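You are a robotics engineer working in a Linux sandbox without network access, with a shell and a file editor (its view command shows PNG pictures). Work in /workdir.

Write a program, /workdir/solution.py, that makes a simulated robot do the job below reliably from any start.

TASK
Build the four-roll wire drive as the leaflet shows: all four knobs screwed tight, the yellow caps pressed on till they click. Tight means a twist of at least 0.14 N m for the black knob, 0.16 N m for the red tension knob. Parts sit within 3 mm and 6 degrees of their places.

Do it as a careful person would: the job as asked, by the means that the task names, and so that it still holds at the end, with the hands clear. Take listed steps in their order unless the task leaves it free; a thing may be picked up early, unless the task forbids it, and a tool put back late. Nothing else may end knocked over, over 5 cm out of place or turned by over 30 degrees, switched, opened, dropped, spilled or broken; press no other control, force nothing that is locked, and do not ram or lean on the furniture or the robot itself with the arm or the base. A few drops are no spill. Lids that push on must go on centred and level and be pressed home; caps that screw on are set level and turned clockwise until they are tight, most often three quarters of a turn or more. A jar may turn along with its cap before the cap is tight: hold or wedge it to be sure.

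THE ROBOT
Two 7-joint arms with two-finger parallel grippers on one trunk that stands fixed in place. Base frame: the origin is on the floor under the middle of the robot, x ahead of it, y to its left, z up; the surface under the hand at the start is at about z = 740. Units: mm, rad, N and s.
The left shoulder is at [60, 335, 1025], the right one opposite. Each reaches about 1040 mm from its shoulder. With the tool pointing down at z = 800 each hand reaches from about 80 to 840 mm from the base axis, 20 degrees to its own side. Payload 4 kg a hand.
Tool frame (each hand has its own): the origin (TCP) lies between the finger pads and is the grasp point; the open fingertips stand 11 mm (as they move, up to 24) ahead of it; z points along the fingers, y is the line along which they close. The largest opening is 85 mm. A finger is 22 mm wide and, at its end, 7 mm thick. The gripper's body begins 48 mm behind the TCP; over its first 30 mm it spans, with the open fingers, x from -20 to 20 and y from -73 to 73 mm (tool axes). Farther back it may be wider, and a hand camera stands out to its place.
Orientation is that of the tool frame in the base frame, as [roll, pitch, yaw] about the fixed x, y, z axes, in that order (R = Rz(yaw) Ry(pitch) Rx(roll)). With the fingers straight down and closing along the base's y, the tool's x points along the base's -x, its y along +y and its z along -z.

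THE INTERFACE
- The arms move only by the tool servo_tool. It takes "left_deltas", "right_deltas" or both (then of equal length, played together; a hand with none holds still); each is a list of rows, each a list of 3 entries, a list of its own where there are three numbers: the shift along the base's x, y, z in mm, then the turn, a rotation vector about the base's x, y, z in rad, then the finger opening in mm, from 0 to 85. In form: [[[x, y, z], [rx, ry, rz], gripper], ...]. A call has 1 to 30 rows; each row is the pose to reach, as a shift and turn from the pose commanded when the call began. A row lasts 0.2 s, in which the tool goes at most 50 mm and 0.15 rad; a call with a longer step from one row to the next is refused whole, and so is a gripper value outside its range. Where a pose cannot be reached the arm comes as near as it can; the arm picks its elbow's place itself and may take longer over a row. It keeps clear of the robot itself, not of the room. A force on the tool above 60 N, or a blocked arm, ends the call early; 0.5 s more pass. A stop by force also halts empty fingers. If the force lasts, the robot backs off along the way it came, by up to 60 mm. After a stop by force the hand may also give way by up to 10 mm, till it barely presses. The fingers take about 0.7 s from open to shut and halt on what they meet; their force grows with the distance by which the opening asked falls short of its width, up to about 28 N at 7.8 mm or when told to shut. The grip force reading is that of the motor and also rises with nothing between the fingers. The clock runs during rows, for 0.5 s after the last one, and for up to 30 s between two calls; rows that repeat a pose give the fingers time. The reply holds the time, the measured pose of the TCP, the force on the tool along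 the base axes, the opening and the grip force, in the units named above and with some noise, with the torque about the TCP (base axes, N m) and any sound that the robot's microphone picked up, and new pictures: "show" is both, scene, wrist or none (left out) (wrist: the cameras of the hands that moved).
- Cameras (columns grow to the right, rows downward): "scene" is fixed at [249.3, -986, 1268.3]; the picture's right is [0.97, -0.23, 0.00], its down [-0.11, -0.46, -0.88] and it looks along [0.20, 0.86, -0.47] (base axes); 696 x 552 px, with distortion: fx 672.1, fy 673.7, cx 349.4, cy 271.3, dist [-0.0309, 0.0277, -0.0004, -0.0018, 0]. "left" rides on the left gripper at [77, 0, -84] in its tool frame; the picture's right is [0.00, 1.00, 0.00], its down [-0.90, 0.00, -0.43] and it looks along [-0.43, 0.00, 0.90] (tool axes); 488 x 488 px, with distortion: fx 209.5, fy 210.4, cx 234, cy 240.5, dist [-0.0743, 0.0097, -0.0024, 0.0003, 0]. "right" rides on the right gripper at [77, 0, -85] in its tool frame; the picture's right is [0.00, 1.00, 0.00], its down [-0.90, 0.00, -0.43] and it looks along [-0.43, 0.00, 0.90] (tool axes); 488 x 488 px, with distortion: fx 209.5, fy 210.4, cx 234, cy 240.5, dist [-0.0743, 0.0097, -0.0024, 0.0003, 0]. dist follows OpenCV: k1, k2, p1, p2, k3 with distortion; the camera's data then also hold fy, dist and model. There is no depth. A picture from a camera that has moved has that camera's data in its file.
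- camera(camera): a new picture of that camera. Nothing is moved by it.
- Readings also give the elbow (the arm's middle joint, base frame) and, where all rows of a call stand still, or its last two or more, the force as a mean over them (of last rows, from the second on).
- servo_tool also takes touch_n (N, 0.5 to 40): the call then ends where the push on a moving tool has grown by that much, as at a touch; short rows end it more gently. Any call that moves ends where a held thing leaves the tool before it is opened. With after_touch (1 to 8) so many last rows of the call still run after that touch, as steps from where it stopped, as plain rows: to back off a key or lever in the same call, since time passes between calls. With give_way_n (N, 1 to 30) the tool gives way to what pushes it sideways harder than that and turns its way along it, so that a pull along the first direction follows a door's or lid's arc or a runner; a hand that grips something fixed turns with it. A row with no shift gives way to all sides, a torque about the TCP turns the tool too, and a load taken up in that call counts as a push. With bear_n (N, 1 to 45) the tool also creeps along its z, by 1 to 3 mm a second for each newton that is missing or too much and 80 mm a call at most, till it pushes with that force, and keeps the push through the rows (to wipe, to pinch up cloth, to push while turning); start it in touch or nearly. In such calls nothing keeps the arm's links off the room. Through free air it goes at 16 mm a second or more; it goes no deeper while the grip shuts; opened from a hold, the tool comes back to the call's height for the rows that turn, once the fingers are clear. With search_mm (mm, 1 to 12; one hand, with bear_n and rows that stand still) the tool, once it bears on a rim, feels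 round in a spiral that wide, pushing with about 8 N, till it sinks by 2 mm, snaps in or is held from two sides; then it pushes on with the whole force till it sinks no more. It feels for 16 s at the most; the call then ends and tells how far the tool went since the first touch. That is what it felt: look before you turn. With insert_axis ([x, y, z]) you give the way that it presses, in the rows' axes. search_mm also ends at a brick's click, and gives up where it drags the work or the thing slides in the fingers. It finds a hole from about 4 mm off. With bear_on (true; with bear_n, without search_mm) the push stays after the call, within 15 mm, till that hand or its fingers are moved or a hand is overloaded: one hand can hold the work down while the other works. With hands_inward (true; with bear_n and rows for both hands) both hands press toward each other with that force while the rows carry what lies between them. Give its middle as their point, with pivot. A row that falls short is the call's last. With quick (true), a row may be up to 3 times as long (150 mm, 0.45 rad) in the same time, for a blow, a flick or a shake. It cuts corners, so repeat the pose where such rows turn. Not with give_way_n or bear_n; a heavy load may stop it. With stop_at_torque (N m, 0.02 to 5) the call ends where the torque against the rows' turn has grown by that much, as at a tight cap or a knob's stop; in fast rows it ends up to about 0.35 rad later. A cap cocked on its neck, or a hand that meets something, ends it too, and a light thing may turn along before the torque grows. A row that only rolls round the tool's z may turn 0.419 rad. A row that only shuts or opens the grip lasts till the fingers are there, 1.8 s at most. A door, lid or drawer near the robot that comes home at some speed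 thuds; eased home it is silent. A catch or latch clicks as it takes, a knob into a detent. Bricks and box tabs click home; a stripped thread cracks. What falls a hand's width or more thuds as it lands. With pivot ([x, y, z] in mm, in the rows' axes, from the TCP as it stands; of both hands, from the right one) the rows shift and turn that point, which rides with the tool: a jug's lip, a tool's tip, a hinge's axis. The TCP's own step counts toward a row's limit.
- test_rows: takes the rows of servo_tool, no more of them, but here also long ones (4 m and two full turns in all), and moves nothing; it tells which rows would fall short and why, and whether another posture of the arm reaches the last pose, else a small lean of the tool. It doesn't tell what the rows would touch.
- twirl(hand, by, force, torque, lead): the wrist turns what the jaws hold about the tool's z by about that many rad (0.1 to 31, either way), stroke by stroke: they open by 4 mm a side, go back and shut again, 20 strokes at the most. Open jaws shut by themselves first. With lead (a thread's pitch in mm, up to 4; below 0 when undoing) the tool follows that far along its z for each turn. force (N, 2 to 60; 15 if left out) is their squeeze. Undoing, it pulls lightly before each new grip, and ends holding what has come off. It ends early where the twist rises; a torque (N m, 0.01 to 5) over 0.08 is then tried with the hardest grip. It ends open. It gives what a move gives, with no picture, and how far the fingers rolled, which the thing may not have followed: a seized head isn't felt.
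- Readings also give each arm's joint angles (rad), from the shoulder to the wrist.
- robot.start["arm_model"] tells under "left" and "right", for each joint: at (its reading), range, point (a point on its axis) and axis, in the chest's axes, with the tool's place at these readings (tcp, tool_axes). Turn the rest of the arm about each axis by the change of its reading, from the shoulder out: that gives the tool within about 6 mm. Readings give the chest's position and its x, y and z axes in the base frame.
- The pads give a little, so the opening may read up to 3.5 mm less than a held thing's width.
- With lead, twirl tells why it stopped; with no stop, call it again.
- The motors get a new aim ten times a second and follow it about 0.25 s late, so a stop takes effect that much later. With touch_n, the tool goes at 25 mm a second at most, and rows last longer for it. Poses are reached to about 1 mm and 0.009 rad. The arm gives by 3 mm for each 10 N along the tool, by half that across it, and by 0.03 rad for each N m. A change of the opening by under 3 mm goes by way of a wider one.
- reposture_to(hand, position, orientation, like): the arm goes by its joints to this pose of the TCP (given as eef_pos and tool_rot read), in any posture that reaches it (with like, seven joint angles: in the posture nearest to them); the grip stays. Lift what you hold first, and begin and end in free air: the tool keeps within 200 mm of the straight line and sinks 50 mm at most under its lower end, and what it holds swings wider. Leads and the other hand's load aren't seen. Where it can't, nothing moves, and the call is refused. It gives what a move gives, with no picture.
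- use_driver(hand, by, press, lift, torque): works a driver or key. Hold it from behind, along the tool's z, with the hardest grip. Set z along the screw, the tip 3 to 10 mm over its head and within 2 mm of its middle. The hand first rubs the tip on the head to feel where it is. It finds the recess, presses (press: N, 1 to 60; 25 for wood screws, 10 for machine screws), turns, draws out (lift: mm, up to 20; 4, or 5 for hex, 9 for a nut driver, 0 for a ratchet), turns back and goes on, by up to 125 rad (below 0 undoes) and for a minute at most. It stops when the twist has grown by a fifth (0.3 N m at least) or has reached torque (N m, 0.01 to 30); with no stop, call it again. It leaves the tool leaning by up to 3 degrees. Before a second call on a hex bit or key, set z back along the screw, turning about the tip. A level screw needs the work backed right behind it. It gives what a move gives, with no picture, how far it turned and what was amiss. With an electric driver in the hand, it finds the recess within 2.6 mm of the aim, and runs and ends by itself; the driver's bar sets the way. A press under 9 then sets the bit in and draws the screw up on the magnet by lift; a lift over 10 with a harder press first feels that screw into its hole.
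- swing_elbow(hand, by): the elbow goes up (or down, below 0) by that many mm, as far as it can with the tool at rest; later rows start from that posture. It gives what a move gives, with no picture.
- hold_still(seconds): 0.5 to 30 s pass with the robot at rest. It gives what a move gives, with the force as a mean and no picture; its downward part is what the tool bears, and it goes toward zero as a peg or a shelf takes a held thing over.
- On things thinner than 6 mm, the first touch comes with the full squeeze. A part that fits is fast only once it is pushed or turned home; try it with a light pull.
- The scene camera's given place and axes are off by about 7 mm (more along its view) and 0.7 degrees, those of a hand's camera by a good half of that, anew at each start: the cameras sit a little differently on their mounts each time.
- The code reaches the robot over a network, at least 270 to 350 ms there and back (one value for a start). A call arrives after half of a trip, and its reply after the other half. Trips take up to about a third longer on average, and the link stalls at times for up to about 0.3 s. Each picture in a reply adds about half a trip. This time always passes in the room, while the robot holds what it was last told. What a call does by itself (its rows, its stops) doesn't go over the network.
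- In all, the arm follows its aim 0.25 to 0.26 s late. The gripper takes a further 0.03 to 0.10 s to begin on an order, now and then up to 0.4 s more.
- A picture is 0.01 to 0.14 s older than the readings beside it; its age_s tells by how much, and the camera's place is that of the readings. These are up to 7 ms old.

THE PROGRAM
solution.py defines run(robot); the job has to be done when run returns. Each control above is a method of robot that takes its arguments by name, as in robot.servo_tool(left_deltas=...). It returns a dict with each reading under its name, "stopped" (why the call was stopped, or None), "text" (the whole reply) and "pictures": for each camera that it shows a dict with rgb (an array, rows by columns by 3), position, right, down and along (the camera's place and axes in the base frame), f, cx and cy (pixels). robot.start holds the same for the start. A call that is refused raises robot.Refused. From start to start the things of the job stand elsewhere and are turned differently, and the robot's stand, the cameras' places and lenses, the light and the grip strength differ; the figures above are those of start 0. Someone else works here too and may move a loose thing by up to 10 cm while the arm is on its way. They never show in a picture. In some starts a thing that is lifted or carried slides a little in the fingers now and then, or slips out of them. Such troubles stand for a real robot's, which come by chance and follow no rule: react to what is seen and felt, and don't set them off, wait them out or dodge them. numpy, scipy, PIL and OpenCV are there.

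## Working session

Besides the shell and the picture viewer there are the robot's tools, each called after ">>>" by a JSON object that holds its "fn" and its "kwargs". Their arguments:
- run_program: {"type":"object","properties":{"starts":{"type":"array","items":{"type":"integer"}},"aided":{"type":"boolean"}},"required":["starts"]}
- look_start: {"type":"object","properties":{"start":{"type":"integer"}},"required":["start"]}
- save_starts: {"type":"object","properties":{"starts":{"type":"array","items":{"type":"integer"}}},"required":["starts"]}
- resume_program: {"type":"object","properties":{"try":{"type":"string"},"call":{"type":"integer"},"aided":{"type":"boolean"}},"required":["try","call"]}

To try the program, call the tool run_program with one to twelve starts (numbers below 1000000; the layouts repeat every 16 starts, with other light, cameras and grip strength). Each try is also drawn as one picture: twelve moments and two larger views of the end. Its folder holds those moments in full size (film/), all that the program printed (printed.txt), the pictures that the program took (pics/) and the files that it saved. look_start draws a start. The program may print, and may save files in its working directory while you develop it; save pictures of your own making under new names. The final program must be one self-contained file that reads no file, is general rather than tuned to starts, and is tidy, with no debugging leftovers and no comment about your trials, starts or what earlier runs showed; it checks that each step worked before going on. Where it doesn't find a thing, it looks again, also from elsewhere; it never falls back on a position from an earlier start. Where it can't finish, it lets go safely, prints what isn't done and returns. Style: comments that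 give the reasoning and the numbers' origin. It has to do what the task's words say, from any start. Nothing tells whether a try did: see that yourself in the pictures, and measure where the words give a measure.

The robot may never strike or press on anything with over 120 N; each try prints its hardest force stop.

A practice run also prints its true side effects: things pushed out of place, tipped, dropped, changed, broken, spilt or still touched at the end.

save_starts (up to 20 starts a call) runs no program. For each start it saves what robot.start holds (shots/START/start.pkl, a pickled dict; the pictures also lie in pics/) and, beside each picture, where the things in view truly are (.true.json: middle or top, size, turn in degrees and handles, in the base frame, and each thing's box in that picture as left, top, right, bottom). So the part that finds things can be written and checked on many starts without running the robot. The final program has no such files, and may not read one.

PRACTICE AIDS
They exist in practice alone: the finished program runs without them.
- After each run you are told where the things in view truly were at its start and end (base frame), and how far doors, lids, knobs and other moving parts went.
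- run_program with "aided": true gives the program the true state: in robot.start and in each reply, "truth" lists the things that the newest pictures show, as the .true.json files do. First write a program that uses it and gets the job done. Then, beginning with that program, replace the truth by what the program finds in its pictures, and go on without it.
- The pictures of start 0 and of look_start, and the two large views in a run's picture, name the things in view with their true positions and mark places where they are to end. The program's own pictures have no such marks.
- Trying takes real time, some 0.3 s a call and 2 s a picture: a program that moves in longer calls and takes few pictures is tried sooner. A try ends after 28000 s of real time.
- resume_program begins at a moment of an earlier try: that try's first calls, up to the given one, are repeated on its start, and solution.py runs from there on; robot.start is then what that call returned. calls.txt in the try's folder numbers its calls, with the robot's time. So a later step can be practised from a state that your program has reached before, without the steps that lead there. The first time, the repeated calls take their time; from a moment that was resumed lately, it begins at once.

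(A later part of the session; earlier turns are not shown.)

View /workdir/pics/missed3058.png

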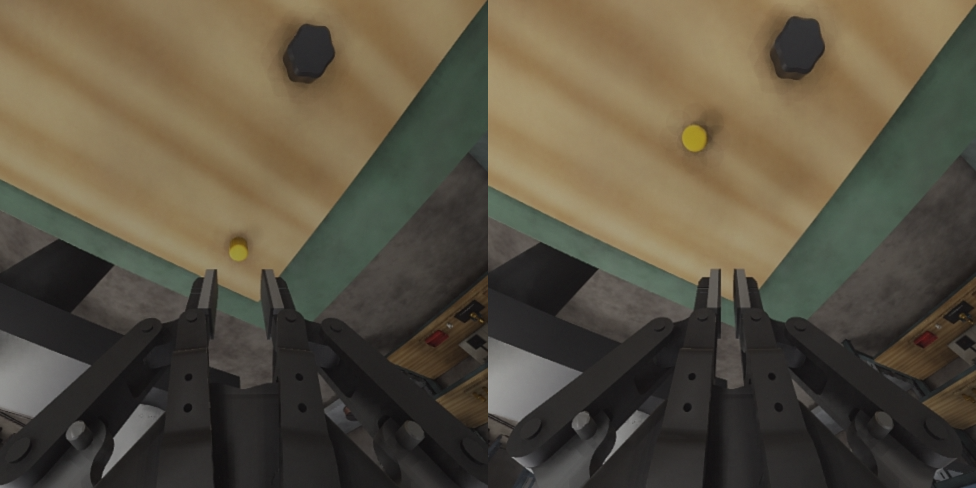

